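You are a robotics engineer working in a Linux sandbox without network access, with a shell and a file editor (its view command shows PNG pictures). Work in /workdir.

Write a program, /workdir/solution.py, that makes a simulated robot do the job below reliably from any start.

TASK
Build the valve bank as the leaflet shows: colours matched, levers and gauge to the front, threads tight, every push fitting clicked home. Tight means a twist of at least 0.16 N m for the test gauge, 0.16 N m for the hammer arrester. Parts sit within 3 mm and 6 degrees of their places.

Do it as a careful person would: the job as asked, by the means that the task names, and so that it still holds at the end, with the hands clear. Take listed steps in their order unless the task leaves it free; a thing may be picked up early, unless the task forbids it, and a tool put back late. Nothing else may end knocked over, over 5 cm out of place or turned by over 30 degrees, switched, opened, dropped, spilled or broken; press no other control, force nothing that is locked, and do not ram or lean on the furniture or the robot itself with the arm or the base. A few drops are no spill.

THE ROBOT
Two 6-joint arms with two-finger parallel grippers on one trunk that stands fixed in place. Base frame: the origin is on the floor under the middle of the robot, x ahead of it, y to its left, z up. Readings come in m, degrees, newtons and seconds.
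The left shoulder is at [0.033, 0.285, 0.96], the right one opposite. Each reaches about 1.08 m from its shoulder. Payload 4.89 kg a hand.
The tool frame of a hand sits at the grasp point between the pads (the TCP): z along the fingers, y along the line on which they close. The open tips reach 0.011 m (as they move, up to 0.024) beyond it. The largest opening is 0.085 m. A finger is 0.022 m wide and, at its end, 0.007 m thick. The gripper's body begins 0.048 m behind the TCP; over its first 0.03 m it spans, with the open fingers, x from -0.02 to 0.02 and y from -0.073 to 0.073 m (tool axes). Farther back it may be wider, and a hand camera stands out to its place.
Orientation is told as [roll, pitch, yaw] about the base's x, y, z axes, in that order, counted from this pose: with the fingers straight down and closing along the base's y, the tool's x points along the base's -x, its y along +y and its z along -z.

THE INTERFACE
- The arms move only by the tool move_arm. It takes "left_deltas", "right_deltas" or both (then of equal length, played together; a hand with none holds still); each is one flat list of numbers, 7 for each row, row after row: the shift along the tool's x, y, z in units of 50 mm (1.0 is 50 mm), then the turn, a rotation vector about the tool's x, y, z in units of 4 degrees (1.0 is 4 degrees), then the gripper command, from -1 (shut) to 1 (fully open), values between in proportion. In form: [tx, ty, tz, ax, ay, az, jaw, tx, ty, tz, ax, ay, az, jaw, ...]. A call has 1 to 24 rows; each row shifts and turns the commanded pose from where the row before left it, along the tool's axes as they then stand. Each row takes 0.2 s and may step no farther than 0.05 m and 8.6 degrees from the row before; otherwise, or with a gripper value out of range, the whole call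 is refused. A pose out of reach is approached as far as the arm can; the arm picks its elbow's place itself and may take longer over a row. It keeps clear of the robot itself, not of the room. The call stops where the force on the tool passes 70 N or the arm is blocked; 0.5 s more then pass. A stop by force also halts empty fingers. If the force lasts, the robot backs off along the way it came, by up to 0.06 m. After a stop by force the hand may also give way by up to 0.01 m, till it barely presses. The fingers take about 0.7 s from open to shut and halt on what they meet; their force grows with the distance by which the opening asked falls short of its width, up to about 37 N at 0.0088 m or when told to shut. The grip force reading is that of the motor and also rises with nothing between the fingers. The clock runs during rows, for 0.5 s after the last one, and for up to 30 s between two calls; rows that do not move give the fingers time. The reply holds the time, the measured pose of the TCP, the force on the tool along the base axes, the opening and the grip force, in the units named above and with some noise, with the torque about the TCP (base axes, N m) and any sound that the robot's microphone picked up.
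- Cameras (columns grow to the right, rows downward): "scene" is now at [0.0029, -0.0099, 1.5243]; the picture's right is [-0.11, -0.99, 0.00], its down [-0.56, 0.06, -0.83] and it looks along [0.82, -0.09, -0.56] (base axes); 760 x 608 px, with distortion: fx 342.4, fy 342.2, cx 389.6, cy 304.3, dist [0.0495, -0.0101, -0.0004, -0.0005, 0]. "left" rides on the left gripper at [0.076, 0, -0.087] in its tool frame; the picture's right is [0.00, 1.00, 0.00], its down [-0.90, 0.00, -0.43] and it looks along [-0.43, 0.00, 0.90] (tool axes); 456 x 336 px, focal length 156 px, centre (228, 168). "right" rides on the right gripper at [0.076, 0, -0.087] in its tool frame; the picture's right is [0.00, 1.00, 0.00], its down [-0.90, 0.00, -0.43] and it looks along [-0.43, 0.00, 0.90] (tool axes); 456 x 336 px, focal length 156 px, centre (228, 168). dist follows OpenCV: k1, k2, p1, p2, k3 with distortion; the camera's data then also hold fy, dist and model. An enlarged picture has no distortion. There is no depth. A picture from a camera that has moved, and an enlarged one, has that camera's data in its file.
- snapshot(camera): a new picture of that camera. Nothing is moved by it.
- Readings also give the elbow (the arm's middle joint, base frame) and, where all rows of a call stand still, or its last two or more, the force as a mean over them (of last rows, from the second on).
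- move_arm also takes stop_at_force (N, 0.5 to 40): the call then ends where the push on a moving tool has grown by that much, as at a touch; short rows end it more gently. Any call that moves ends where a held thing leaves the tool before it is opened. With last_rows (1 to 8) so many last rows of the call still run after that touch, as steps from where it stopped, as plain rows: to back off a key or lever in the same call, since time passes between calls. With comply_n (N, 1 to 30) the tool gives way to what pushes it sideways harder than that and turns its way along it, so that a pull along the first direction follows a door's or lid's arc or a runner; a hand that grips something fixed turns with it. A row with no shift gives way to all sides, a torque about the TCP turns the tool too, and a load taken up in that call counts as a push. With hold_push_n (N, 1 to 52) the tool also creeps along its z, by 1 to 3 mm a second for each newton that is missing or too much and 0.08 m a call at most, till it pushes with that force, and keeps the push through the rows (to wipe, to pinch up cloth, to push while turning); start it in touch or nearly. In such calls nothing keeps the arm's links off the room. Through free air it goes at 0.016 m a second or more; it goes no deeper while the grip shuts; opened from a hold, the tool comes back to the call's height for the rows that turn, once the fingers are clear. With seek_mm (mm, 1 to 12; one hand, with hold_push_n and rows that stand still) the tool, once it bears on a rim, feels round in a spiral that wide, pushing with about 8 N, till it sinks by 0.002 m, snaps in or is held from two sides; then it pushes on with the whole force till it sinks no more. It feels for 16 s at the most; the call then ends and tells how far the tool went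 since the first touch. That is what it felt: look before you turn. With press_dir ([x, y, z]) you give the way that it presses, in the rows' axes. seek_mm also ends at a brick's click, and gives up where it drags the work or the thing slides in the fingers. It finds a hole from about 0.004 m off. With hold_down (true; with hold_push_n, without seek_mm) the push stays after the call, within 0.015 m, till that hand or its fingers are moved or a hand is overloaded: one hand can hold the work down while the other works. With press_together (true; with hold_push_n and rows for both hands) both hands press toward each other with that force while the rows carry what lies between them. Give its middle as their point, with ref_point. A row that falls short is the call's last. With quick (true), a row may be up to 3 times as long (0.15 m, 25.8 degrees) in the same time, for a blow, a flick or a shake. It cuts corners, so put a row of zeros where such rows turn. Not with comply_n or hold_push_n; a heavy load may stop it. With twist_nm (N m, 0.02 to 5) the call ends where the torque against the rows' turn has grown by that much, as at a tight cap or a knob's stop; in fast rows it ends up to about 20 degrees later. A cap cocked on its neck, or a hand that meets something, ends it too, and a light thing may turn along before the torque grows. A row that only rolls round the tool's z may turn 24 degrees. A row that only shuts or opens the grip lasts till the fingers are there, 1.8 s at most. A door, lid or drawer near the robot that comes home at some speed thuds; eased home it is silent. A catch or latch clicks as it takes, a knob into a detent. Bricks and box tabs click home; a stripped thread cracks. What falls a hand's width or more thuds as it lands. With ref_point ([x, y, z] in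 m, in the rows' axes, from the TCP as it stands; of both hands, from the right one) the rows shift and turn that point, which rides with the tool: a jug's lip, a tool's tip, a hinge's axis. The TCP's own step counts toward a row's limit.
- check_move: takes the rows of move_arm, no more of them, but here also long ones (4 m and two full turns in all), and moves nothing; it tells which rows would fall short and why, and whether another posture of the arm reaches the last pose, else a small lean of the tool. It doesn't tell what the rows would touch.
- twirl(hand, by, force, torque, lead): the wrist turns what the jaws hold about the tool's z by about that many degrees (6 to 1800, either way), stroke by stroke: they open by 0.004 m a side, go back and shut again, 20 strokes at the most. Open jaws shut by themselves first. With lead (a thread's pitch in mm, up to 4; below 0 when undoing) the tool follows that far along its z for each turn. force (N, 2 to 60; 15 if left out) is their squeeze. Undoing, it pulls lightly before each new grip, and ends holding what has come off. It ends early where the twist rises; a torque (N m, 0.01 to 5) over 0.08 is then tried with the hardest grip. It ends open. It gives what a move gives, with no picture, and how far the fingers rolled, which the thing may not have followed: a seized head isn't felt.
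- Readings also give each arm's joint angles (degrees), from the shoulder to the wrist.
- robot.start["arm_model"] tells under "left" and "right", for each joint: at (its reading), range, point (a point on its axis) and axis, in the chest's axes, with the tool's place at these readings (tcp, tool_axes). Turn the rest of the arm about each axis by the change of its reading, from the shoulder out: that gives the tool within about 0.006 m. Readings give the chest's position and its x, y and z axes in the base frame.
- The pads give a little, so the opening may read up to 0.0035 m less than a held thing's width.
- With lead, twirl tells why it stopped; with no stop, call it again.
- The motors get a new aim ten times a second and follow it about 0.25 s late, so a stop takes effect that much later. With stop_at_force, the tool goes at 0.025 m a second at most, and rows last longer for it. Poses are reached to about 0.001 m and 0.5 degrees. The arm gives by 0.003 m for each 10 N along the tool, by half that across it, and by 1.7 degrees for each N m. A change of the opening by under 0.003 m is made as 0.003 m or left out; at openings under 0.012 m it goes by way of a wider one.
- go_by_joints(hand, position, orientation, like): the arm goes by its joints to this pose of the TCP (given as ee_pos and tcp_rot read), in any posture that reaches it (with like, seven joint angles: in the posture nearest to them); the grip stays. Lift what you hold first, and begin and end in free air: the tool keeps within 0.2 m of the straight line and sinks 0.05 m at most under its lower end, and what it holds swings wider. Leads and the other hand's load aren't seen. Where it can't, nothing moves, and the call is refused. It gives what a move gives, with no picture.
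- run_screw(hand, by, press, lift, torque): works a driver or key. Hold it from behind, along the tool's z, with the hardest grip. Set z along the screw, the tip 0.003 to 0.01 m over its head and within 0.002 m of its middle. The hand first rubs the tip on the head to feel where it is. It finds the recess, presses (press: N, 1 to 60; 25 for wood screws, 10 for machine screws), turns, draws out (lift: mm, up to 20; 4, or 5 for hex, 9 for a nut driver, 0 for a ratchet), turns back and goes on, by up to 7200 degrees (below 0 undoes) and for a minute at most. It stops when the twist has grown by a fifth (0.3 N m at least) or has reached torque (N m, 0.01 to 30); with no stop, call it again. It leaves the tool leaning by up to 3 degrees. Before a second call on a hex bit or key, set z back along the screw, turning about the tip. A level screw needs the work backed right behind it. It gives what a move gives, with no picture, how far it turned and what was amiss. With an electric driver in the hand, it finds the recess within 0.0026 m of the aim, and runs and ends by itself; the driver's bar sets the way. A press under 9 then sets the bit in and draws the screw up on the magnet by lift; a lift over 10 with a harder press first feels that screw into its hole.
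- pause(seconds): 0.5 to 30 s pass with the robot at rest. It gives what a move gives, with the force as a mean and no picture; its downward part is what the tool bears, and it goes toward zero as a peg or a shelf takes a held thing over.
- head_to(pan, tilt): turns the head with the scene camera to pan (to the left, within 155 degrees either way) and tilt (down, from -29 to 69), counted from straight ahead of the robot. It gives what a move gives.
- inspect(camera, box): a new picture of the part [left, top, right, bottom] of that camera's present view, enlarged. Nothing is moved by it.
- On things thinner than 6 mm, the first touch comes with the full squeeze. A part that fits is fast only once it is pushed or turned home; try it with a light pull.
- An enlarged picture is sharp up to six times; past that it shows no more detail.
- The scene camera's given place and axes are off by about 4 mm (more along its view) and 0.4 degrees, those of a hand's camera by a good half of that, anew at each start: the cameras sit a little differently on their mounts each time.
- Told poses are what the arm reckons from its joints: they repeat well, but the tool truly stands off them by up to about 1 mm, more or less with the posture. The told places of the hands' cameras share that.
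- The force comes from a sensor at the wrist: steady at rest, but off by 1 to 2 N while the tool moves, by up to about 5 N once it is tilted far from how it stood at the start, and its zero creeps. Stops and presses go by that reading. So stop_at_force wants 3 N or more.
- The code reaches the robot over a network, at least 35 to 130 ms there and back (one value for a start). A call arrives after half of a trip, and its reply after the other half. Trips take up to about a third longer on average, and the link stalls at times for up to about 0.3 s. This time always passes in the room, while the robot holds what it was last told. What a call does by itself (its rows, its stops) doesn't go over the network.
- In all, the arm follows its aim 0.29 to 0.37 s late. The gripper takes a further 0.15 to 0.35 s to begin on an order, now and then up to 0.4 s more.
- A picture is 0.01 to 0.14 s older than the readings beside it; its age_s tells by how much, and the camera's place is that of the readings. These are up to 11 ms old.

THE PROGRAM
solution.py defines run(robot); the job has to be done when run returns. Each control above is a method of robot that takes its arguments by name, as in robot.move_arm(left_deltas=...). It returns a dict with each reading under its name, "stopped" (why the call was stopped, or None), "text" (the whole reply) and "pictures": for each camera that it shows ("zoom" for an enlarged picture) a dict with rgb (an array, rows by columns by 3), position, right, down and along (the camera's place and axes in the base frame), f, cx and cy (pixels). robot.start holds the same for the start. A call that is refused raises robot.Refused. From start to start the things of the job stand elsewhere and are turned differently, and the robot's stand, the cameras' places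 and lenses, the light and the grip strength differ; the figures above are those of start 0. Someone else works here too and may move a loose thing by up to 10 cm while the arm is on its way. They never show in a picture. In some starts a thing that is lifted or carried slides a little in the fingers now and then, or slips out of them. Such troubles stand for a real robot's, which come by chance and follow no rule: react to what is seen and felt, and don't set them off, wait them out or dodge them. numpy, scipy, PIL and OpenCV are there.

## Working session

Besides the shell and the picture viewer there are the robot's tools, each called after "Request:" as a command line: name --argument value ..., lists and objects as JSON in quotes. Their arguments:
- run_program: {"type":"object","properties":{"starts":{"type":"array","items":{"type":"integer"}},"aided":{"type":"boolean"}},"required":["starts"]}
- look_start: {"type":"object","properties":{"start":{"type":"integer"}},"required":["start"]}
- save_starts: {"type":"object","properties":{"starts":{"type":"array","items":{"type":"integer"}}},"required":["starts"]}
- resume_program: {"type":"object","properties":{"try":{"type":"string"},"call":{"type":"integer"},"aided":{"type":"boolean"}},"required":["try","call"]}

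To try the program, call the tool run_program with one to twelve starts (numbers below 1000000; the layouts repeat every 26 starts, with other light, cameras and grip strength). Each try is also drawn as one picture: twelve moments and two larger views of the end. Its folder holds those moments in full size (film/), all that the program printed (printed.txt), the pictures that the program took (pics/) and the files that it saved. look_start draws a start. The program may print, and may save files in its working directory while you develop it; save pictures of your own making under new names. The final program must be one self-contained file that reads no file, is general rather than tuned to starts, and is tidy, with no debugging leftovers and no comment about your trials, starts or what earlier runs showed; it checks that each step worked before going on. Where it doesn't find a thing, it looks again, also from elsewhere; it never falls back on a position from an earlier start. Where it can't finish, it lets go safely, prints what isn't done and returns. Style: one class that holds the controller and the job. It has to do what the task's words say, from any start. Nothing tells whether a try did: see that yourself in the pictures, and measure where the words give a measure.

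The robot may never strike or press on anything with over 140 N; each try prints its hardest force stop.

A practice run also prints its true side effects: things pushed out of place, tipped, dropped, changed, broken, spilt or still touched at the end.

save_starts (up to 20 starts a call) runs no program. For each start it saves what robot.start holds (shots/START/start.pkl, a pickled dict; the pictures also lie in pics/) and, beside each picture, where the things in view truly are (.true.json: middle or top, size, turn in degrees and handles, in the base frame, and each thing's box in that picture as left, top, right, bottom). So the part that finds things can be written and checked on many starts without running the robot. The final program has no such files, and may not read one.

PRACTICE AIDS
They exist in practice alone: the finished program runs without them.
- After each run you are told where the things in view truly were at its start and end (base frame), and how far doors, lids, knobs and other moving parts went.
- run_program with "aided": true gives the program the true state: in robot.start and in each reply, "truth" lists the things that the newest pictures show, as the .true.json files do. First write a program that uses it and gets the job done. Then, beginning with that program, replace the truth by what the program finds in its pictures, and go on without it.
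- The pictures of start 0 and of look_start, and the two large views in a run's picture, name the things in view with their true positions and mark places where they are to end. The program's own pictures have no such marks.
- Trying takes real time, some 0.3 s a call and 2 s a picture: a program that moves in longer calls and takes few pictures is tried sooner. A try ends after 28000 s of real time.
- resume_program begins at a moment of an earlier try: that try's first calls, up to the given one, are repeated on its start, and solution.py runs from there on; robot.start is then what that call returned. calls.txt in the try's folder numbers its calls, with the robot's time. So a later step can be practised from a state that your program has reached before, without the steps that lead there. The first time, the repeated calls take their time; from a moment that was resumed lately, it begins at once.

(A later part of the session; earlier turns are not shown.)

View /workdir/pics/m.png

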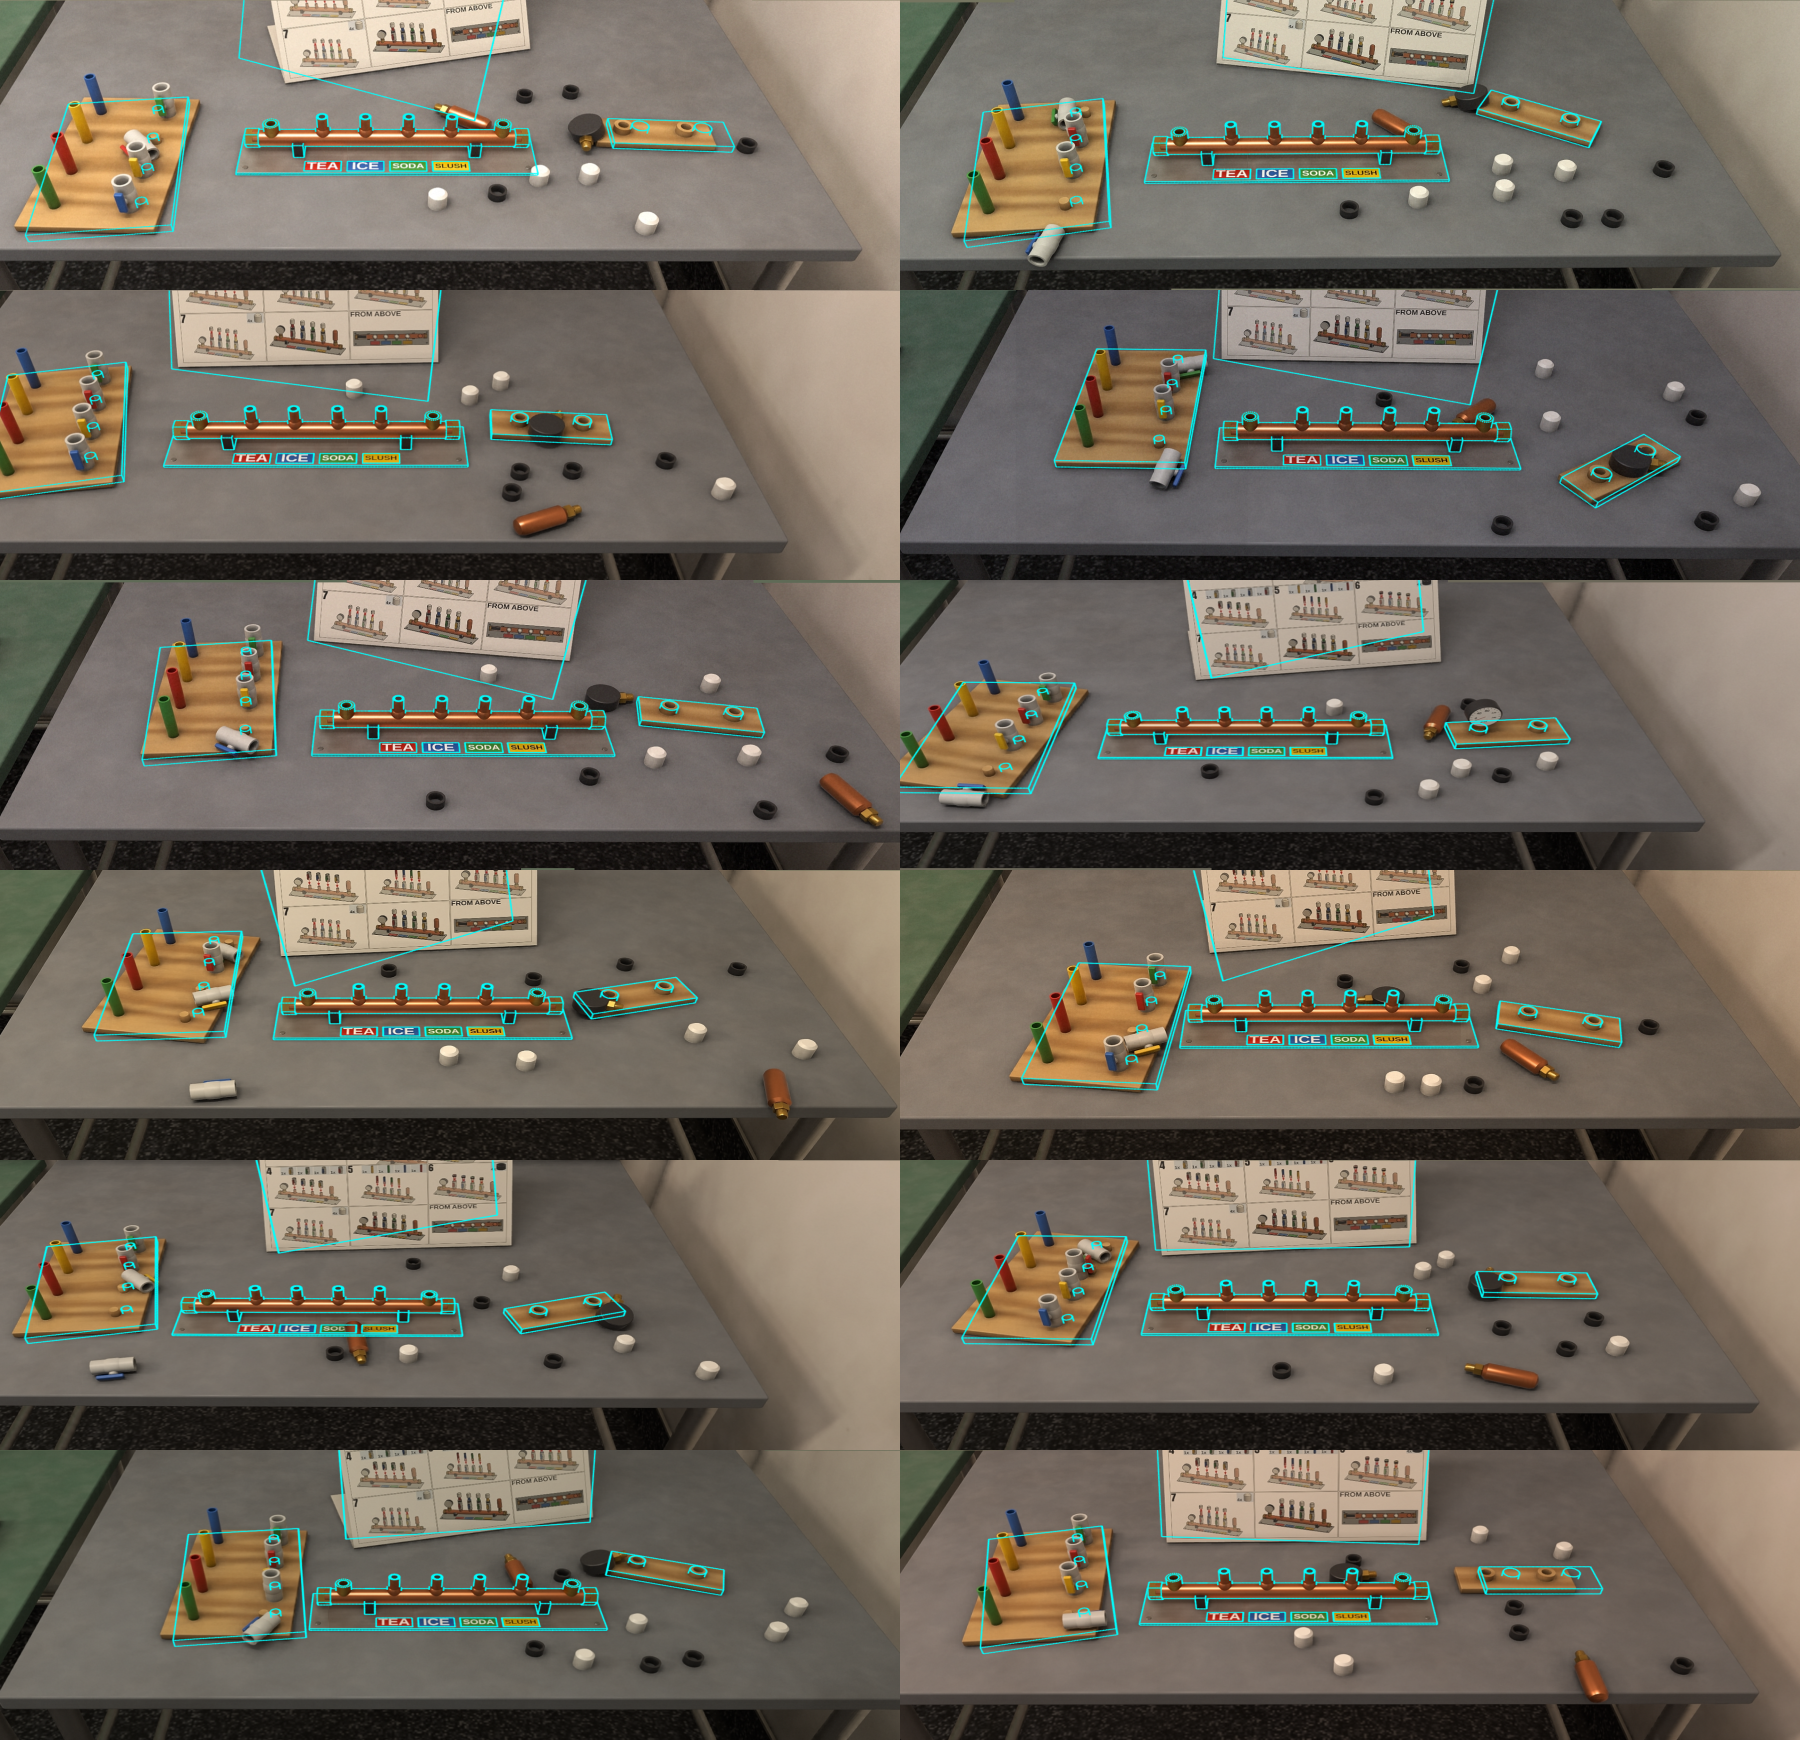

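```bash
cd /workdir; ls; ls dev data runs | head -150; wc -l dev/*.py
```

```text
data
dev
pics
runs
shots
solution.py
start0
data:
P0.pkl
P1.pkl
coarse.pkl
fix0.pkl
fix1.pkl
fix10.pkl
fix11.pkl
fix12.pkl
fix13.pkl
fix14.pkl
fix15.pkl
fix16.pkl
fix17.pkl
fix18.pkl
fix19.pkl
fix2.pkl
fix20.pkl
fix21.pkl
fix22.pkl
fix23.pkl
fix24.pkl
fix25.pkl
fix3.pkl
fix4.pkl
fix5.pkl
fix6.pkl
fix7.pkl
fix8.pkl
fix9.pkl
man.pkl
man0.pkl
paint.pkl
sv

dev:
base0.py
crude.py
e1.py
lib.py
mont.py
p1_geom.py
p2_arm.py
p3_see.py
p4_parts.py
p5_find.py
shapefit.py
show.py
t1.py
t2.py
t2b.py
t3.py
t4.py
t5.py
t6.py
t7.py
t8.py
xp.py

runs:
002_start1
003_start1
005_start0
006_start0
007_start0
008_start0
009_start0
010_start0
011_start0
012_start0
013_start0
014_start0
014_start1
014_start2
015_start0
015_start1
016_start2
017_start10
017_start11
017_start3
017_start4
017_start5
017_start52
017_start53
017_start54
017_start6
017_start7
017_start8
017_start9
018_start38
018_start39
018_start40
018_start41
018_start42
018_start43
018_start44
018_start45
018_start46
018_start47
018_start48
018_start49
019_start50
019_start51
   53 dev/base0.py
   13 dev/crude.py
   74 dev/e1.py
   48 dev/lib.py
   12 dev/mont.py
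  161 dev/p1_geom.py
  107 dev/p2_arm.py
  147 dev/p3_see.py
   61 dev/p4_parts.py
  201 dev/p5_find.py
   66 dev/shapefit.py
    5 dev/show.py
   12 dev/t1.py
   34 dev/t2.py
   45 dev/t2b.py
   49 dev/t3.py
   19 dev/t4.py
   51 dev/t5.py
    8 dev/t6.py
   31 dev/t7.py
   18 dev/t8.py
   43 dev/xp.py
 1258 total
```

```bash
cd /workdir; cat dev/p1_geom.py dev/p2_arm.py
```

```text
import functools
import itertools
from types import SimpleNamespace as Record

import cv2
import numpy as np
from scipy.spatial.transform import Rotation

MM = 0.001
X, Y, Z = np.eye(3)


# ---------------------------------------------------------------- frames

def unit(v):
    v = np.asarray(v, float)
    return v / np.maximum(np.linalg.norm(v, axis=-1, keepdims=True), 1e-12)


def frame(origin=(0, 0, 0), axes=np.eye(3)):
    """A 4 x 4 pose from its origin and the matrix of its axes."""
    pose = np.eye(4)
    pose[:3, :3], pose[:3, 3] = axes, origin
    return pose


def shift(x=0.0, y=0.0, z=0.0):
    return frame((x, y, z))


def turn(axis, degrees):
    return frame(axes=Rotation.from_rotvec(unit(axis) * np.radians(degrees)).as_matrix())


def nudge(step):
    """The pose of a shift (m) and a rotation vector (radians)."""
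    return frame(step[:3], cv2.Rodrigues(np.array(step[3:6], float))[0])


def inverse(pose):
    return frame(-pose[:3, :3].T @ pose[:3, 3], pose[:3, :3].T)


def carry(pose, points):
    return np.asarray(points, float) @ pose[:3, :3].T + pose[:3, 3]


def aimed(origin, z, x):
    """The pose whose z axis is given and whose x axis is as near as can be to x."""
    z = unit(z)
    y = unit(np.cross(z, x))
    return frame(origin, np.column_stack([np.cross(y, z), y, z]))


def heading(degrees):
    return np.array([np.cos(np.radians(degrees)), np.sin(np.radians(degrees)), 0.0])


def angle(a, b):
    return np.degrees(np.arccos(np.clip(unit(a) @ unit(b), -1, 1)))


def rotation_between(a, b):
    """Rotation vector, in a's axes and in degrees, that turns pose a to pose b."""
    return Rotation.from_matrix(a[:3, :3].T @ b[:3, :3]).as_rotvec(degrees=True)


# ---------------------------------------------------------------- shapes made of convex solids

def solid(paint, z0, z1, r0, r1=None, sides=24, at=np.eye(4), rims=(True, True), stretch=(1, 1)):
    """A prism or frustum about z, given in mm, with its face planes and its edges."""
    turns = (np.arange(sides) + 0.5) * 2 * np.pi / sides
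    ring = np.column_stack([np.cos(turns) * stretch[0], np.sin(turns) * stretch[1]])
    low = carry(at, np.column_stack([ring * r0, np.full(sides, z0)]) * MM)
    high = carry(at, np.column_stack([ring * (r0 if r1 is None else r1), np.full(sides, z1)]) * MM)
    low_next, high_next = np.roll(low, -1, 0), np.roll(high, -1, 0)
    flanks = unit(np.cross(low_next - low, high - low))
    up = np.tile(at[:3, 2], (sides, 1))
    normals = np.vstack([flanks, -up[:1], up[:1]])
    corners = np.vstack([low, high])
    return Record(paint=paint, corners=corners, normals=normals, middle=corners.mean(0),
                  radius=np.linalg.norm(corners - corners.mean(0), axis=1).max(),
                  offsets=(normals * np.vstack([low, low[:1], high[:1]])).sum(1),
                  a=np.vstack([low, low, high]), b=np.vstack([high, low_next, high_next]),
                  face1=np.vstack([flanks] * 3), face2=np.vstack([np.roll(flanks, 1, 0), -up, up]),
                  sharp=np.repeat([sides <= 6, *rims], sides),
                  usable=np.repeat([True, *rims], sides))


def block(paint, xs, ys, zs, at=np.eye(4)):
    half = (xs[1] - xs[0]) / 2, (ys[1] - ys[0]) / 2
    return solid(paint, *zs, np.sqrt(2), sides=4, stretch=half,
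                 at=at @ shift(np.mean(xs) * MM, np.mean(ys) * MM))


def lathe(paint, profile, at=np.eye(4)):
    """The solids of a turned part whose profile is a list of (height, radius)."""
    slopes = [np.degrees(np.arctan2(r1 - r0, z1 - z0)) for (z0, r0), (z1, r1) in zip(profile, profile[1:])]
    rims = [True] + [abs(a - b) > 30 for a, b in zip(slopes, slopes[1:])] + [True]
    return [solid(paint, z0, z1, r0, r1, at=at, rims=rims[i:i + 2])
            for i, ((z0, r0), (z1, r1)) in enumerate(zip(profile, profile[1:]))]


def mouth(z, radius, up=True, at=np.eye(4)):
    """The opening of a bore, as a thin disc on an end face."""
    z0, z1 = (z - 0.1, z + 0.02) if up else (z - 0.02, z + 0.1)
    return solid("bore", z0, z1, radius, at=at, rims=(not up, up))


def shape(*solids):
    merged = {key: np.concatenate([getattr(s, key) for s in solids])
              for key in ("corners", "a", "b", "face1", "face2", "sharp", "usable")}
    lengths = np.linalg.norm(merged["b"] - merged["a"], axis=1)
    beads = [np.linspace(a, b, 2 + int(n / (7 * MM))) for a, b, n in zip(merged["a"], merged["b"], lengths)]
    beads = np.vstack(beads)
    beads = beads[np.unique(np.round(beads / (3 * MM)), axis=0, return_index=True)[1]]
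    low, high = merged["corners"].min(0), merged["corners"].max(0)
    return Record(solids=solids, beads=beads, middle=(low + high) / 2, half=(high - low) / 2, **merged)


def hides(body, points, eye):
    """Which points a shape hides from an eye, all in the shape's frame."""
    hidden = np.zeros(len(points), bool)
    ways = unit(eye - points)
    for s in body.solids:
        near = np.flatnonzero(np.linalg.norm(np.cross(ways, s.middle - eye), axis=1) < s.radius)
        if len(near):
            room = s.offsets - 0.15 * MM - points[near] @ s.normals.T
            rate = (eye - points[near]) @ s.normals.T
            cut = room / np.where(np.abs(rate) < 1e-12, 1e-12, rate)
            hidden[near] |= np.where(rate < 0, cut, 0).max(1) < np.where(rate >= 0, cut, 1).min(1)
    return hidden


def outline(body, eye, spacing):
    """Points on the edges that show from an eye, and the edge of each."""
    front1 = (body.face1 * (eye - body.a)).sum(1) > 0
    front2 = (body.face2 * (eye - body.a)).sum(1) > 0
    edges = np.flatnonzero(body.usable & ((front1 != front2) | (body.sharp & front1)))
    counts = np.maximum(1, np.round(np.linalg.norm(body.b - body.a, axis=1)[edges] / spacing)).astype(int)
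    edge = np.repeat(edges, counts)
    along = (np.arange(len(edge)) - np.repeat(np.cumsum(counts) - counts, counts) + 0.5) / np.repeat(counts, counts)
    points = body.a[edge] + (body.b - body.a)[edge] * along[:, None]
    seen = ~hides(body, points, eye)
    return points[seen], edge[seen]


def clearance(body, points):
    """For each point its distance from the shape (a lower bound; negative inside)."""
    return np.min([(points @ s.normals.T - s.offsets).max(1) for s in body.solids], axis=0)


def gap(first, first_pose, second, second_pose, enough=0.03):
    """About how far two placed shapes are apart, up to a distance that is enough."""
    least = enough
    relative = inverse(first_pose) @ second_pose
    for body, points in ((first, carry(relative, second.beads)), (second, carry(inverse(relative), first.beads))):
        points = points[(np.abs(points - body.middle) < body.half + least).all(1)]
        if len(points):
            least = min(least, clearance(body, points).min())
    return least


# ---------------------------------------------------------------- the arms

HANDS = ("left", "right")
SIDE = {"left": 1, "right": -1}
DOWN = np.diag([-1.0, 1.0, -1.0])
UPPER_ARM, FOREARM, SIDESTEP, WRIST_LINK, HAND_LENGTH = 0.425, 0.392, 0.134, 0.100, 0.242
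FULL_OPENING = 0.085


def other(hand):
    return "right" if hand == "left" else "left"


def shoulder(hand):
    return np.array([0.06, 0.42 * SIDE[hand], 0.96])


def posture(hand, pose):
    """The elbow-up posture for a tool pose; its slack is how far (degrees) it is from any limit."""
    side, z = SIDE[hand], pose[:3, 2]
    knuckle = pose[:3, 3] - HAND_LENGTH * z
    dx, dy, _ = knuckle - shoulder(hand)
    pan = np.degrees(np.arctan2(dy, dx) + side * np.arcsin(min(1, SIDESTEP / np.hypot(dx, dy))))
    ahead, across = heading(pan), heading(pan + 90)
    link = unit(np.cross(z, across))
    wrist = knuckle - WRIST_LINK * link + side * SIDESTEP * across
    out, up = (wrist - shoulder(hand)) @ ahead, wrist[2] - shoulder(hand)[2]
    bend = np.arccos(np.clip((out ** 2 + up ** 2 - UPPER_ARM ** 2 - FOREARM ** 2) / (2 * UPPER_ARM * FOREARM), -1, 1))
    lean = np.arctan2(out, up) - np.arctan2(FOREARM * np.sin(bend), UPPER_ARM + FOREARM * np.cos(bend))
    elbow = shoulder(hand) + UPPER_ARM * (np.sin(lean) * ahead + np.cos(lean) * Z)
    roll = np.degrees(np.arctan2(side * np.cross(link, pose[:3, 0]) @ z, -link @ pose[:3, 0]))
    fold = np.degrees(lean + bend + np.arctan2(link[2], link @ ahead))
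    slack = min(np.degrees(bend) - 14, 150 - np.degrees(bend), 172 - abs(roll), fold + 20, 205 - fold,
                70 - abs(np.degrees(np.arcsin(z @ across))))
    return Record(slack=slack, roll=roll, link=link, elbow=elbow, wrist=wrist, knuckle=knuckle,
                  hub=knuckle - WRIST_LINK * link)


def rolled(hand, origin, z, roll):
    """The tool pose with this place and direction at which the last joint reads roll."""
    pose = aimed(origin, z, np.cross(z, [0.3, 0.9, 0.1]))
    return aimed(origin, z, -posture(hand, pose).link) @ turn(Z, -SIDE[hand] * roll)


def route(hand, start, goal, pace=0.04, swing=7.5):
    """Tool poses in a straight line to a goal, rolling the way that the last joint allows."""
    rolls = posture(hand, start).roll, posture(hand, goal).roll
    count = max(1, np.linalg.norm(goal[:3, 3] - start[:3, 3]) / pace)
    while True:
        shares = np.linspace(0, 1, int(np.ceil(count)) + 1)
        poses = [rolled(hand, start[:3, 3] * (1 - s) + goal[:3, 3] * s, start[:3, 2] * (1 - s) + goal[:3, 2] * s,
                        rolls[0] * (1 - s) + rolls[1] * s) for s in shares]
        widest = max(np.linalg.norm(rotation_between(a, b)) for a, b in zip(poses, poses[1:]))
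        if widest <= swing:
            return poses[1:]
        count = max(count + 1, count * widest / swing)


def line(start, goal, pace=0.04, swing=7.5):
    """Tool poses in a straight line to a goal that is turned only a little."""
    spin = rotation_between(start, goal)
    count = int(np.ceil(max(1, np.linalg.norm(goal[:3, 3] - start[:3, 3]) / pace, np.linalg.norm(spin) / swing)))
    return [frame(start[:3, 3] * (1 - s) + goal[:3, 3] * s, start[:3, :3]) @ nudge([0, 0, 0, *np.radians(spin) * s])
            for s in np.linspace(0, 1, count + 1)[1:]]


def tip_reach(opening):
    """How far the fingertips reach beyond the TCP at an opening."""
    return np.sqrt(0.0575 ** 2 - (opening / 2 - 0.0057) ** 2) - 0.033


@functools.lru_cache(maxsize=None)
def gripper(opening_mm):
    """The shape of a hand, in its tool frame."""
    half, tip = opening_mm / 2, tip_reach(opening_mm * MM) / MM

    def link(start, end, width, at):
        span = np.subtract(end, start)
        at = at @ aimed((0, start[0] * MM, start[1] * MM), (0, *span), X)
        return block("black", (-width, width), (-6, 6), (-5, np.hypot(*span) + 5), at)

    solids = [block("black", (-20, 20), (-24, 24), (-70, -49)), block("black", (-22, 22), (-42, 42), (-96, -64)),
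              solid("black", -200, -94, 39, sides=12), block("black", (-52, -26), (-17, 17), (-124, -84)),
              block("camera", (62, 100), (-17, 17), (-118, -80)), block("camera", (30, 64), (-6, 6), (-126, -104))]
    for at in (np.eye(4), turn(Z, 180)):
        joint, knuckle = (half + 7.5, tip - 44.5), (half + 25.5, tip - 51)
        crank = (55 + opening_mm / 12, -63.5 - opening_mm * 0.28)
        solids += [block("pad", (-11, 11), (half, half + 7), (tip - 37.5, tip), at),
                   block("black", (-8, 8), (half + 7, half + 12.5), (tip - 42, tip - 5), at),
                   link((13.2, -77.5), joint, 19, at), link(joint, knuckle, 14, at), link(crank, knuckle, 14, at)]
    return shape(*solids)


def arm_spheres(hand, pose):
    """Middles and radii of spheres that cover the forearm and the wrist."""
    arm = posture(hand, pose)
    chain = [arm.elbow, arm.wrist, arm.hub, arm.knuckle, pose[:3, 3] - 0.16 * pose[:3, 2]]
    middles = [a + (b - a) * s for a, b, n in zip(chain, chain[1:], (6, 2, 2, 2)) for s in np.arange(n) / n]
    return np.array(middles + chain[-1:]), np.array([0.06] * 10 + [0.05, 0.045, 0.04])


def grasp_at(height, azimuth, tilt, depth=0.012):
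    """A tool pose in a part's frame. The pads close across the part's axis at this height, the
    hand coming from above (tilt 0) or from the side (tilt 90) and pointing along the azimuth."""
    return shift(z=height) @ turn(Z, azimuth) @ turn(Y, -tilt) @ frame(axes=DOWN) @ shift(z=-depth)
```

```bash
cd /workdir; cat dev/p3_see.py dev/p4_parts.py
```

```text
# ---------------------------------------------------------------- pictures and edges

def joined(pictures):
    """One picture out of enlargements that were taken from the same place."""
    f = pictures[0]["f"]
    scales = [f / p["f"] for p in pictures]
    corners = np.array([[-p["cx"] * s, -p["cy"] * s] for p, s in zip(pictures, scales)])
    low = corners.min(0)
    size = (corners.max(0) - low + pictures[0]["rgb"].shape[1::-1]).astype(int)
    rgb = np.full((size[1], size[0], 3), np.median(pictures[0]["rgb"], axis=(0, 1)), np.uint8)
    for p, s, corner in zip(pictures, scales, corners):
        warp = np.column_stack([s * np.eye(2), corner - low + (s - 1) / 2])
        cv2.warpAffine(p["rgb"], warp, tuple(size), rgb, cv2.INTER_LINEAR, cv2.BORDER_TRANSPARENT)
    return {**pictures[0], "rgb": rgb, "cx": -low[0], "cy": -low[1]}


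def make_view(picture, camera):
    """A picture made ready for measuring. The camera holds its mount's correction and the table's grey."""
    axes = Rotation.from_matrix(np.column_stack([picture[k] for k in ("right", "down", "along")])).as_matrix()
    tone = np.log(cv2.GaussianBlur(picture["rgb"].astype(np.float32), (0, 0), 0.8) + 10)
    if camera.grey is None:
        camera.grey = np.median(tone, axis=(0, 1))
    return Record(camera=camera, told=frame(picture["position"], axes), f=picture["f"], tone=tone,
                  centre=np.array([picture["cx"], picture["cy"]]) - 0.5, size=np.array(tone.shape[1::-1]),
                  blind=np.zeros(tone.shape[:2], np.uint8), paints={})


def eye_of(view):
    return view.told @ view.camera.mount


def project(view, points):
    local = carry(inverse(eye_of(view)), points)
    return view.centre + view.f * local[..., :2] / np.maximum(local[..., 2:], 0.01)


def on_level(view, pixel, height):
    """Where the ray through a pixel meets a level plane."""
    eye = eye_of(view)
    ray = eye[:3, :3] @ [*((pixel - view.centre) / view.f), 1]
    return eye[:3, 3] + ray * (np.asarray(height)[..., None] - eye[2, 3]) / min(ray[2], -0.05)


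def shade(mask, view, solids, pose, margin=1):
    """Fill in a mask where placed solids show."""
    eye = eye_of(view)
    for s in solids:
        corners = carry(pose, s.corners)
        corners = corners[(corners - eye[:3, 3]) @ eye[:3, 2] > 0.02]
        if len(corners) > 2:
            hull = cv2.convexHull(np.clip(project(view, corners), -8000, 8000).round().astype(np.int32))
            cv2.fillConvexPoly(mask, hull, 1)
            cv2.polylines(mask, [hull], True, 1, 2 * margin + 1)


def nearest_edges(view, spots, normals, reach):
    """For each spot the offset (pixels) along its normal to the likeliest edge, and that edge's contrast."""
    steps = np.arange(-np.ceil(reach) - 1, np.ceil(reach) + 1.01, 0.5)
    profile = 0
    for aside in (-1.5, 0, 1.5):
        grid = (spots + aside * normals[:, ::-1] * [-1, 1])[:, None] + steps[:, None] * normals[:, None]
        profile = profile + cv2.remap(view.tone, grid.astype(np.float32), None, cv2.INTER_LINEAR,
                                      borderMode=cv2.BORDER_REPLICATE) / 3
    profile = np.exp(profile / 2)
    change = 2 * (profile[:, 2:] - profile[:, :-2]) / np.exp(view.camera.grey / 2)
    light = change.mean(2, keepdims=True)
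    contrast = np.sqrt(light[..., 0] ** 2 + 2 * ((change - light) ** 2).sum(2))
    before, here, after = contrast[:, :-2], contrast[:, 1:-1], contrast[:, 2:]
    peaks, steps = np.where((here >= after) & (here > before), here, 0), steps[2:-2]
    best = np.arange(len(spots)), (np.sqrt(peaks) * np.exp(-(steps / reach) ** 2)).argmax(1)
    bend = np.minimum(before - 2 * here + after, -1e-9)[best]
    return steps[best[1]] + np.clip(0.25 * (before - after)[best] / bend, -0.5, 0.5), peaks[best]


def edge_terms(body, pose, view, reach, blockers=()):
    """How a placed shape's outline misses the edges of a view, looking as far as reach (m) from it."""
    eye = eye_of(view)
    spacing = max(1.5 * MM, body.half.max() / 50)
    points, edge = outline(body, carry(inverse(pose), eye[:3, 3]), spacing)
    points, tangents = carry(pose, points), unit(body.b - body.a)[edge] @ pose[:3, :3].T
    depth, spots = (points - eye[:3, 3]) @ eye[:3, 2], project(view, points)
    seen = (depth > 0.03) & ((spots > 3) & (spots < view.size - 4)).all(1)
    seen[seen] = view.blind[tuple(spots[seen, ::-1].round().astype(int).T)] == 0
    for thing in blockers:
        inward = inverse(thing.pose)
        seen[seen] = ~hides(thing.body, carry(inward, points[seen]), carry(inward, eye[:3, 3]))
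    if seen.sum() < 8:
        return None
    points, tangents, depth, spots = points[seen], tangents[seen], depth[seen], spots[seen]
    along = project(view, points + tangents * 1e-4) - spots
    normals = unit(along[:, ::-1] * [-1, 1])
    scale = view.f / depth
    pixels = max(1.6, reach * np.median(scale))
    miss, contrast = nearest_edges(view, spots, normals, pixels)
    length = np.minimum(np.linalg.norm(along, axis=1) / 1e-4 / scale, 1)
    slope = np.column_stack([normals, -((spots - view.centre) / view.f * normals).sum(1)]) * scale[:, None]
    support = np.clip((contrast - 0.012) / 0.04, 0, 1) * np.maximum(0, 1 - (miss / pixels) ** 2) ** 2
    return Record(points=points, slope=slope @ eye[:3, :3].T, miss=miss, support=support, length=length,
                  weight=support * length / 3, share=seen.mean())


def moved(pose, step, pivot):
    return frame(pivot) @ nudge(step) @ frame(-pivot) @ pose


def fit(body, pose, views, play, reaches=(3, 2, 1.3, 0.8, 0.6), blockers=()):
    """Move a shape till its outline lies on the views' edges. Play is how far it may be expected to move:
    mm along and degrees about the base's axes. Gives the pose and the share of the outline that is confirmed."""
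    stiffness = 1 / np.square(np.multiply(play, [MM] * 3 + [np.radians(1)] * 3))
    total, confirmed = np.zeros(6), 0.0
    for reach in reaches:
        pivot = carry(pose, body.middle)
        terms = [t for t in (edge_terms(body, pose, v, reach * MM, blockers) for v in views) if t]
        if not terms:
            return pose, 0.0
        rows = np.vstack([np.hstack([t.slope, np.cross(t.points - pivot, t.slope)]) for t in terms])
        weight, miss, length = (np.concatenate([getattr(t, k) for t in terms]) for k in ("weight", "miss", "length"))
        step = np.linalg.solve(rows.T * weight @ rows + np.diag(stiffness), rows.T @ (weight * miss) - stiffness * total)
        pose, total, confirmed = moved(pose, step, pivot), total + step, 3 * weight.sum() / length.sum()
    return pose, confirmed


def calibrate(body, pose, views, reaches=(7, 5, 4, 3, 2, 1.5, 1, 0.8, 0.8)):
    """Fit a shape that stands on the table together with the mounts of the cameras that see it."""
    cameras = list({id(v.camera): v.camera for v in views}.values())
    plays = [[50, 50, 0.01, 0.002, 0.002, 5]] + [c.play for c in cameras]
    stiffness = 1 / np.square(np.multiply(plays, [MM] * 3 + [np.radians(1)] * 3)).ravel()
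    for reach in reaches:
        total = np.concatenate([np.zeros(6)] + [[*c.mount[:3, 3], *np.radians(rotation_between(np.eye(4), c.mount))]
                                                for c in cameras])
        normal, pull, confirmed = np.diag(stiffness), -stiffness * total, []
        for view in views:
            t, eye = edge_terms(body, pose, view, reach * MM), eye_of(view)
            if t:
                rows, first = np.zeros((len(t.miss), len(total))), 6 + 6 * [c is view.camera for c in cameras].index(True)
                rows[:, :6] = np.hstack([t.slope, np.cross(t.points - pose[:3, 3], t.slope)])
                rows[:, first:first + 6] = -np.hstack([t.slope @ eye[:3, :3],
                                                       np.cross(t.points - eye[:3, 3], t.slope) @ eye[:3, :3]])
                normal, pull = normal + rows.T * t.weight @ rows, pull + rows.T @ (t.weight * t.miss)
                confirmed.append(t.support.mean())
        steps = np.linalg.solve(normal, pull).reshape(-1, 6)
        pose = moved(pose, steps[0], pose[:3, 3])
        for camera, step in zip(cameras, steps[1:]):
            camera.mount = camera.mount @ nudge(step)
    return pose, confirmed


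# ---------------------------------------------------------------- the things of the job
# A part's frame lies at its lower end as it is built in: z up along its axis, x to the back.

TABLE = 0.740
COLOURS = ("red", "blue", "green", "yellow")
STUBS = dict(zip(COLOURS, (90, 30, -30, -90)))
PORTS = {"gauge": 162, "arrester": -162}


def manifold_shape():
    along = shift(z=28 * MM) @ turn(X, -90)
    solids = [block("steel", (-54.6, 34.6), (-209.8, 209.8), (0, 3.6)),
              solid("copper", -181, 181, 13.4, at=along, rims=(False, False))]
    for colour, y in STUBS.items():
        at = shift(y=y * MM)
        solids += [solid("copper", 38, 50, 10.2, at=at, rims=(False, False)), mouth(72, 5.7, at=at),
                   solid("copper", 50, 72, 7.45, at=at, rims=(False, True)),
                   block(colour, (-49.7, -28.3), (-25.7, 25.7), (3.6, 3.8), at)]
    for y in PORTS.values():
        side, at = np.sign(y), shift(y=y * MM)
        solids += [solid("brass", 36, 58, 11.05, at=at, rims=(False, True)), mouth(58, 7.45, at=at),
                   block("black", (-19.4, 19.4), (-7.4, 7.4), (3.6, 28.8), shift(y=side * 125 * MM)),
                   solid("brass", *sorted((side * 180.8, side * 199.6)), 15.3, sides=6, at=along @ turn(Z, 30))]
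    return shape(*solids)


def valve_shape(colour):
    return shape(*lathe("grey", [(0, 12.5), (18, 12.5), (22.3, 13.5), (33.7, 13.5), (38, 12.5), (56, 12.5)]),
                 mouth(56, 9.5), mouth(0, 9.5, False),
                 solid("grey", 12, 17.6, 5.8, at=shift(z=28 * MM) @ turn(Y, -90), rims=(False, False)),
                 block(colour, (-24, -17.6), (-5.25, 5.25), (14.5, 48.5)))


def stem_solids(length):
    return [*lathe("brass", [(0, 5.2), (1, 6.1), (12, 6.1)]), solid("brass", 12, length, 8.7, sides=12)]


def gauge_shape():
    at = shift(z=46 * MM) @ turn(Y, 90)
    return shape(*stem_solids(22), solid("black", -11, 11, 25, sides=40, at=at),
                 solid("dial", -11.1, -10.5, 22, sides=40, at=at, rims=(True, False)))


def arrester_shape():
    return shape(*stem_solids(22), *lathe("copper", [(22, 8.2), (28, 13.3), (86, 13.3), (90.5, 11), (93, 6)]))


MANIFOLD = manifold_shape()
RACK = shape(block("wood", (-145, 145), (-90, 90), (0, 14)),
             *(solid("wood", 14, 26, 7, at=shift(x * MM, -50 * MM), rims=(False, True)) for x in (-105, -35, 35, 105)))
HOLDER = shape(block("wood", (-30, 30), (-85, 85), (0, 12)),
               *(solid("wood", 12, 24, 12, at=shift(y=y * MM), rims=(False, True)) for y in (-45, 45)))
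LEAFLET = shape(block("paper", (0, 2), (-210, 210), (0, 297), turn(Y, 20)))
BODIES = {"gauge": gauge_shape(), "arrester": arrester_shape(),
          "cover": shape(solid("black", 0, 14, 12.5), mouth(14, 9.3), mouth(0, 9.3, False)),
          "stop": shape(*lathe("white", [(0, 12.5), (22.8, 12.5), (27, 9)]), mouth(0, 8.5, False)),
          **{f"{colour} valve": valve_shape(colour) for colour in COLOURS},
          **{f"{colour} tube": shape(solid(colour, 0, 75, 7.9), mouth(75, 5.7), mouth(0, 5.7, False))
             for colour in COLOURS}}
```

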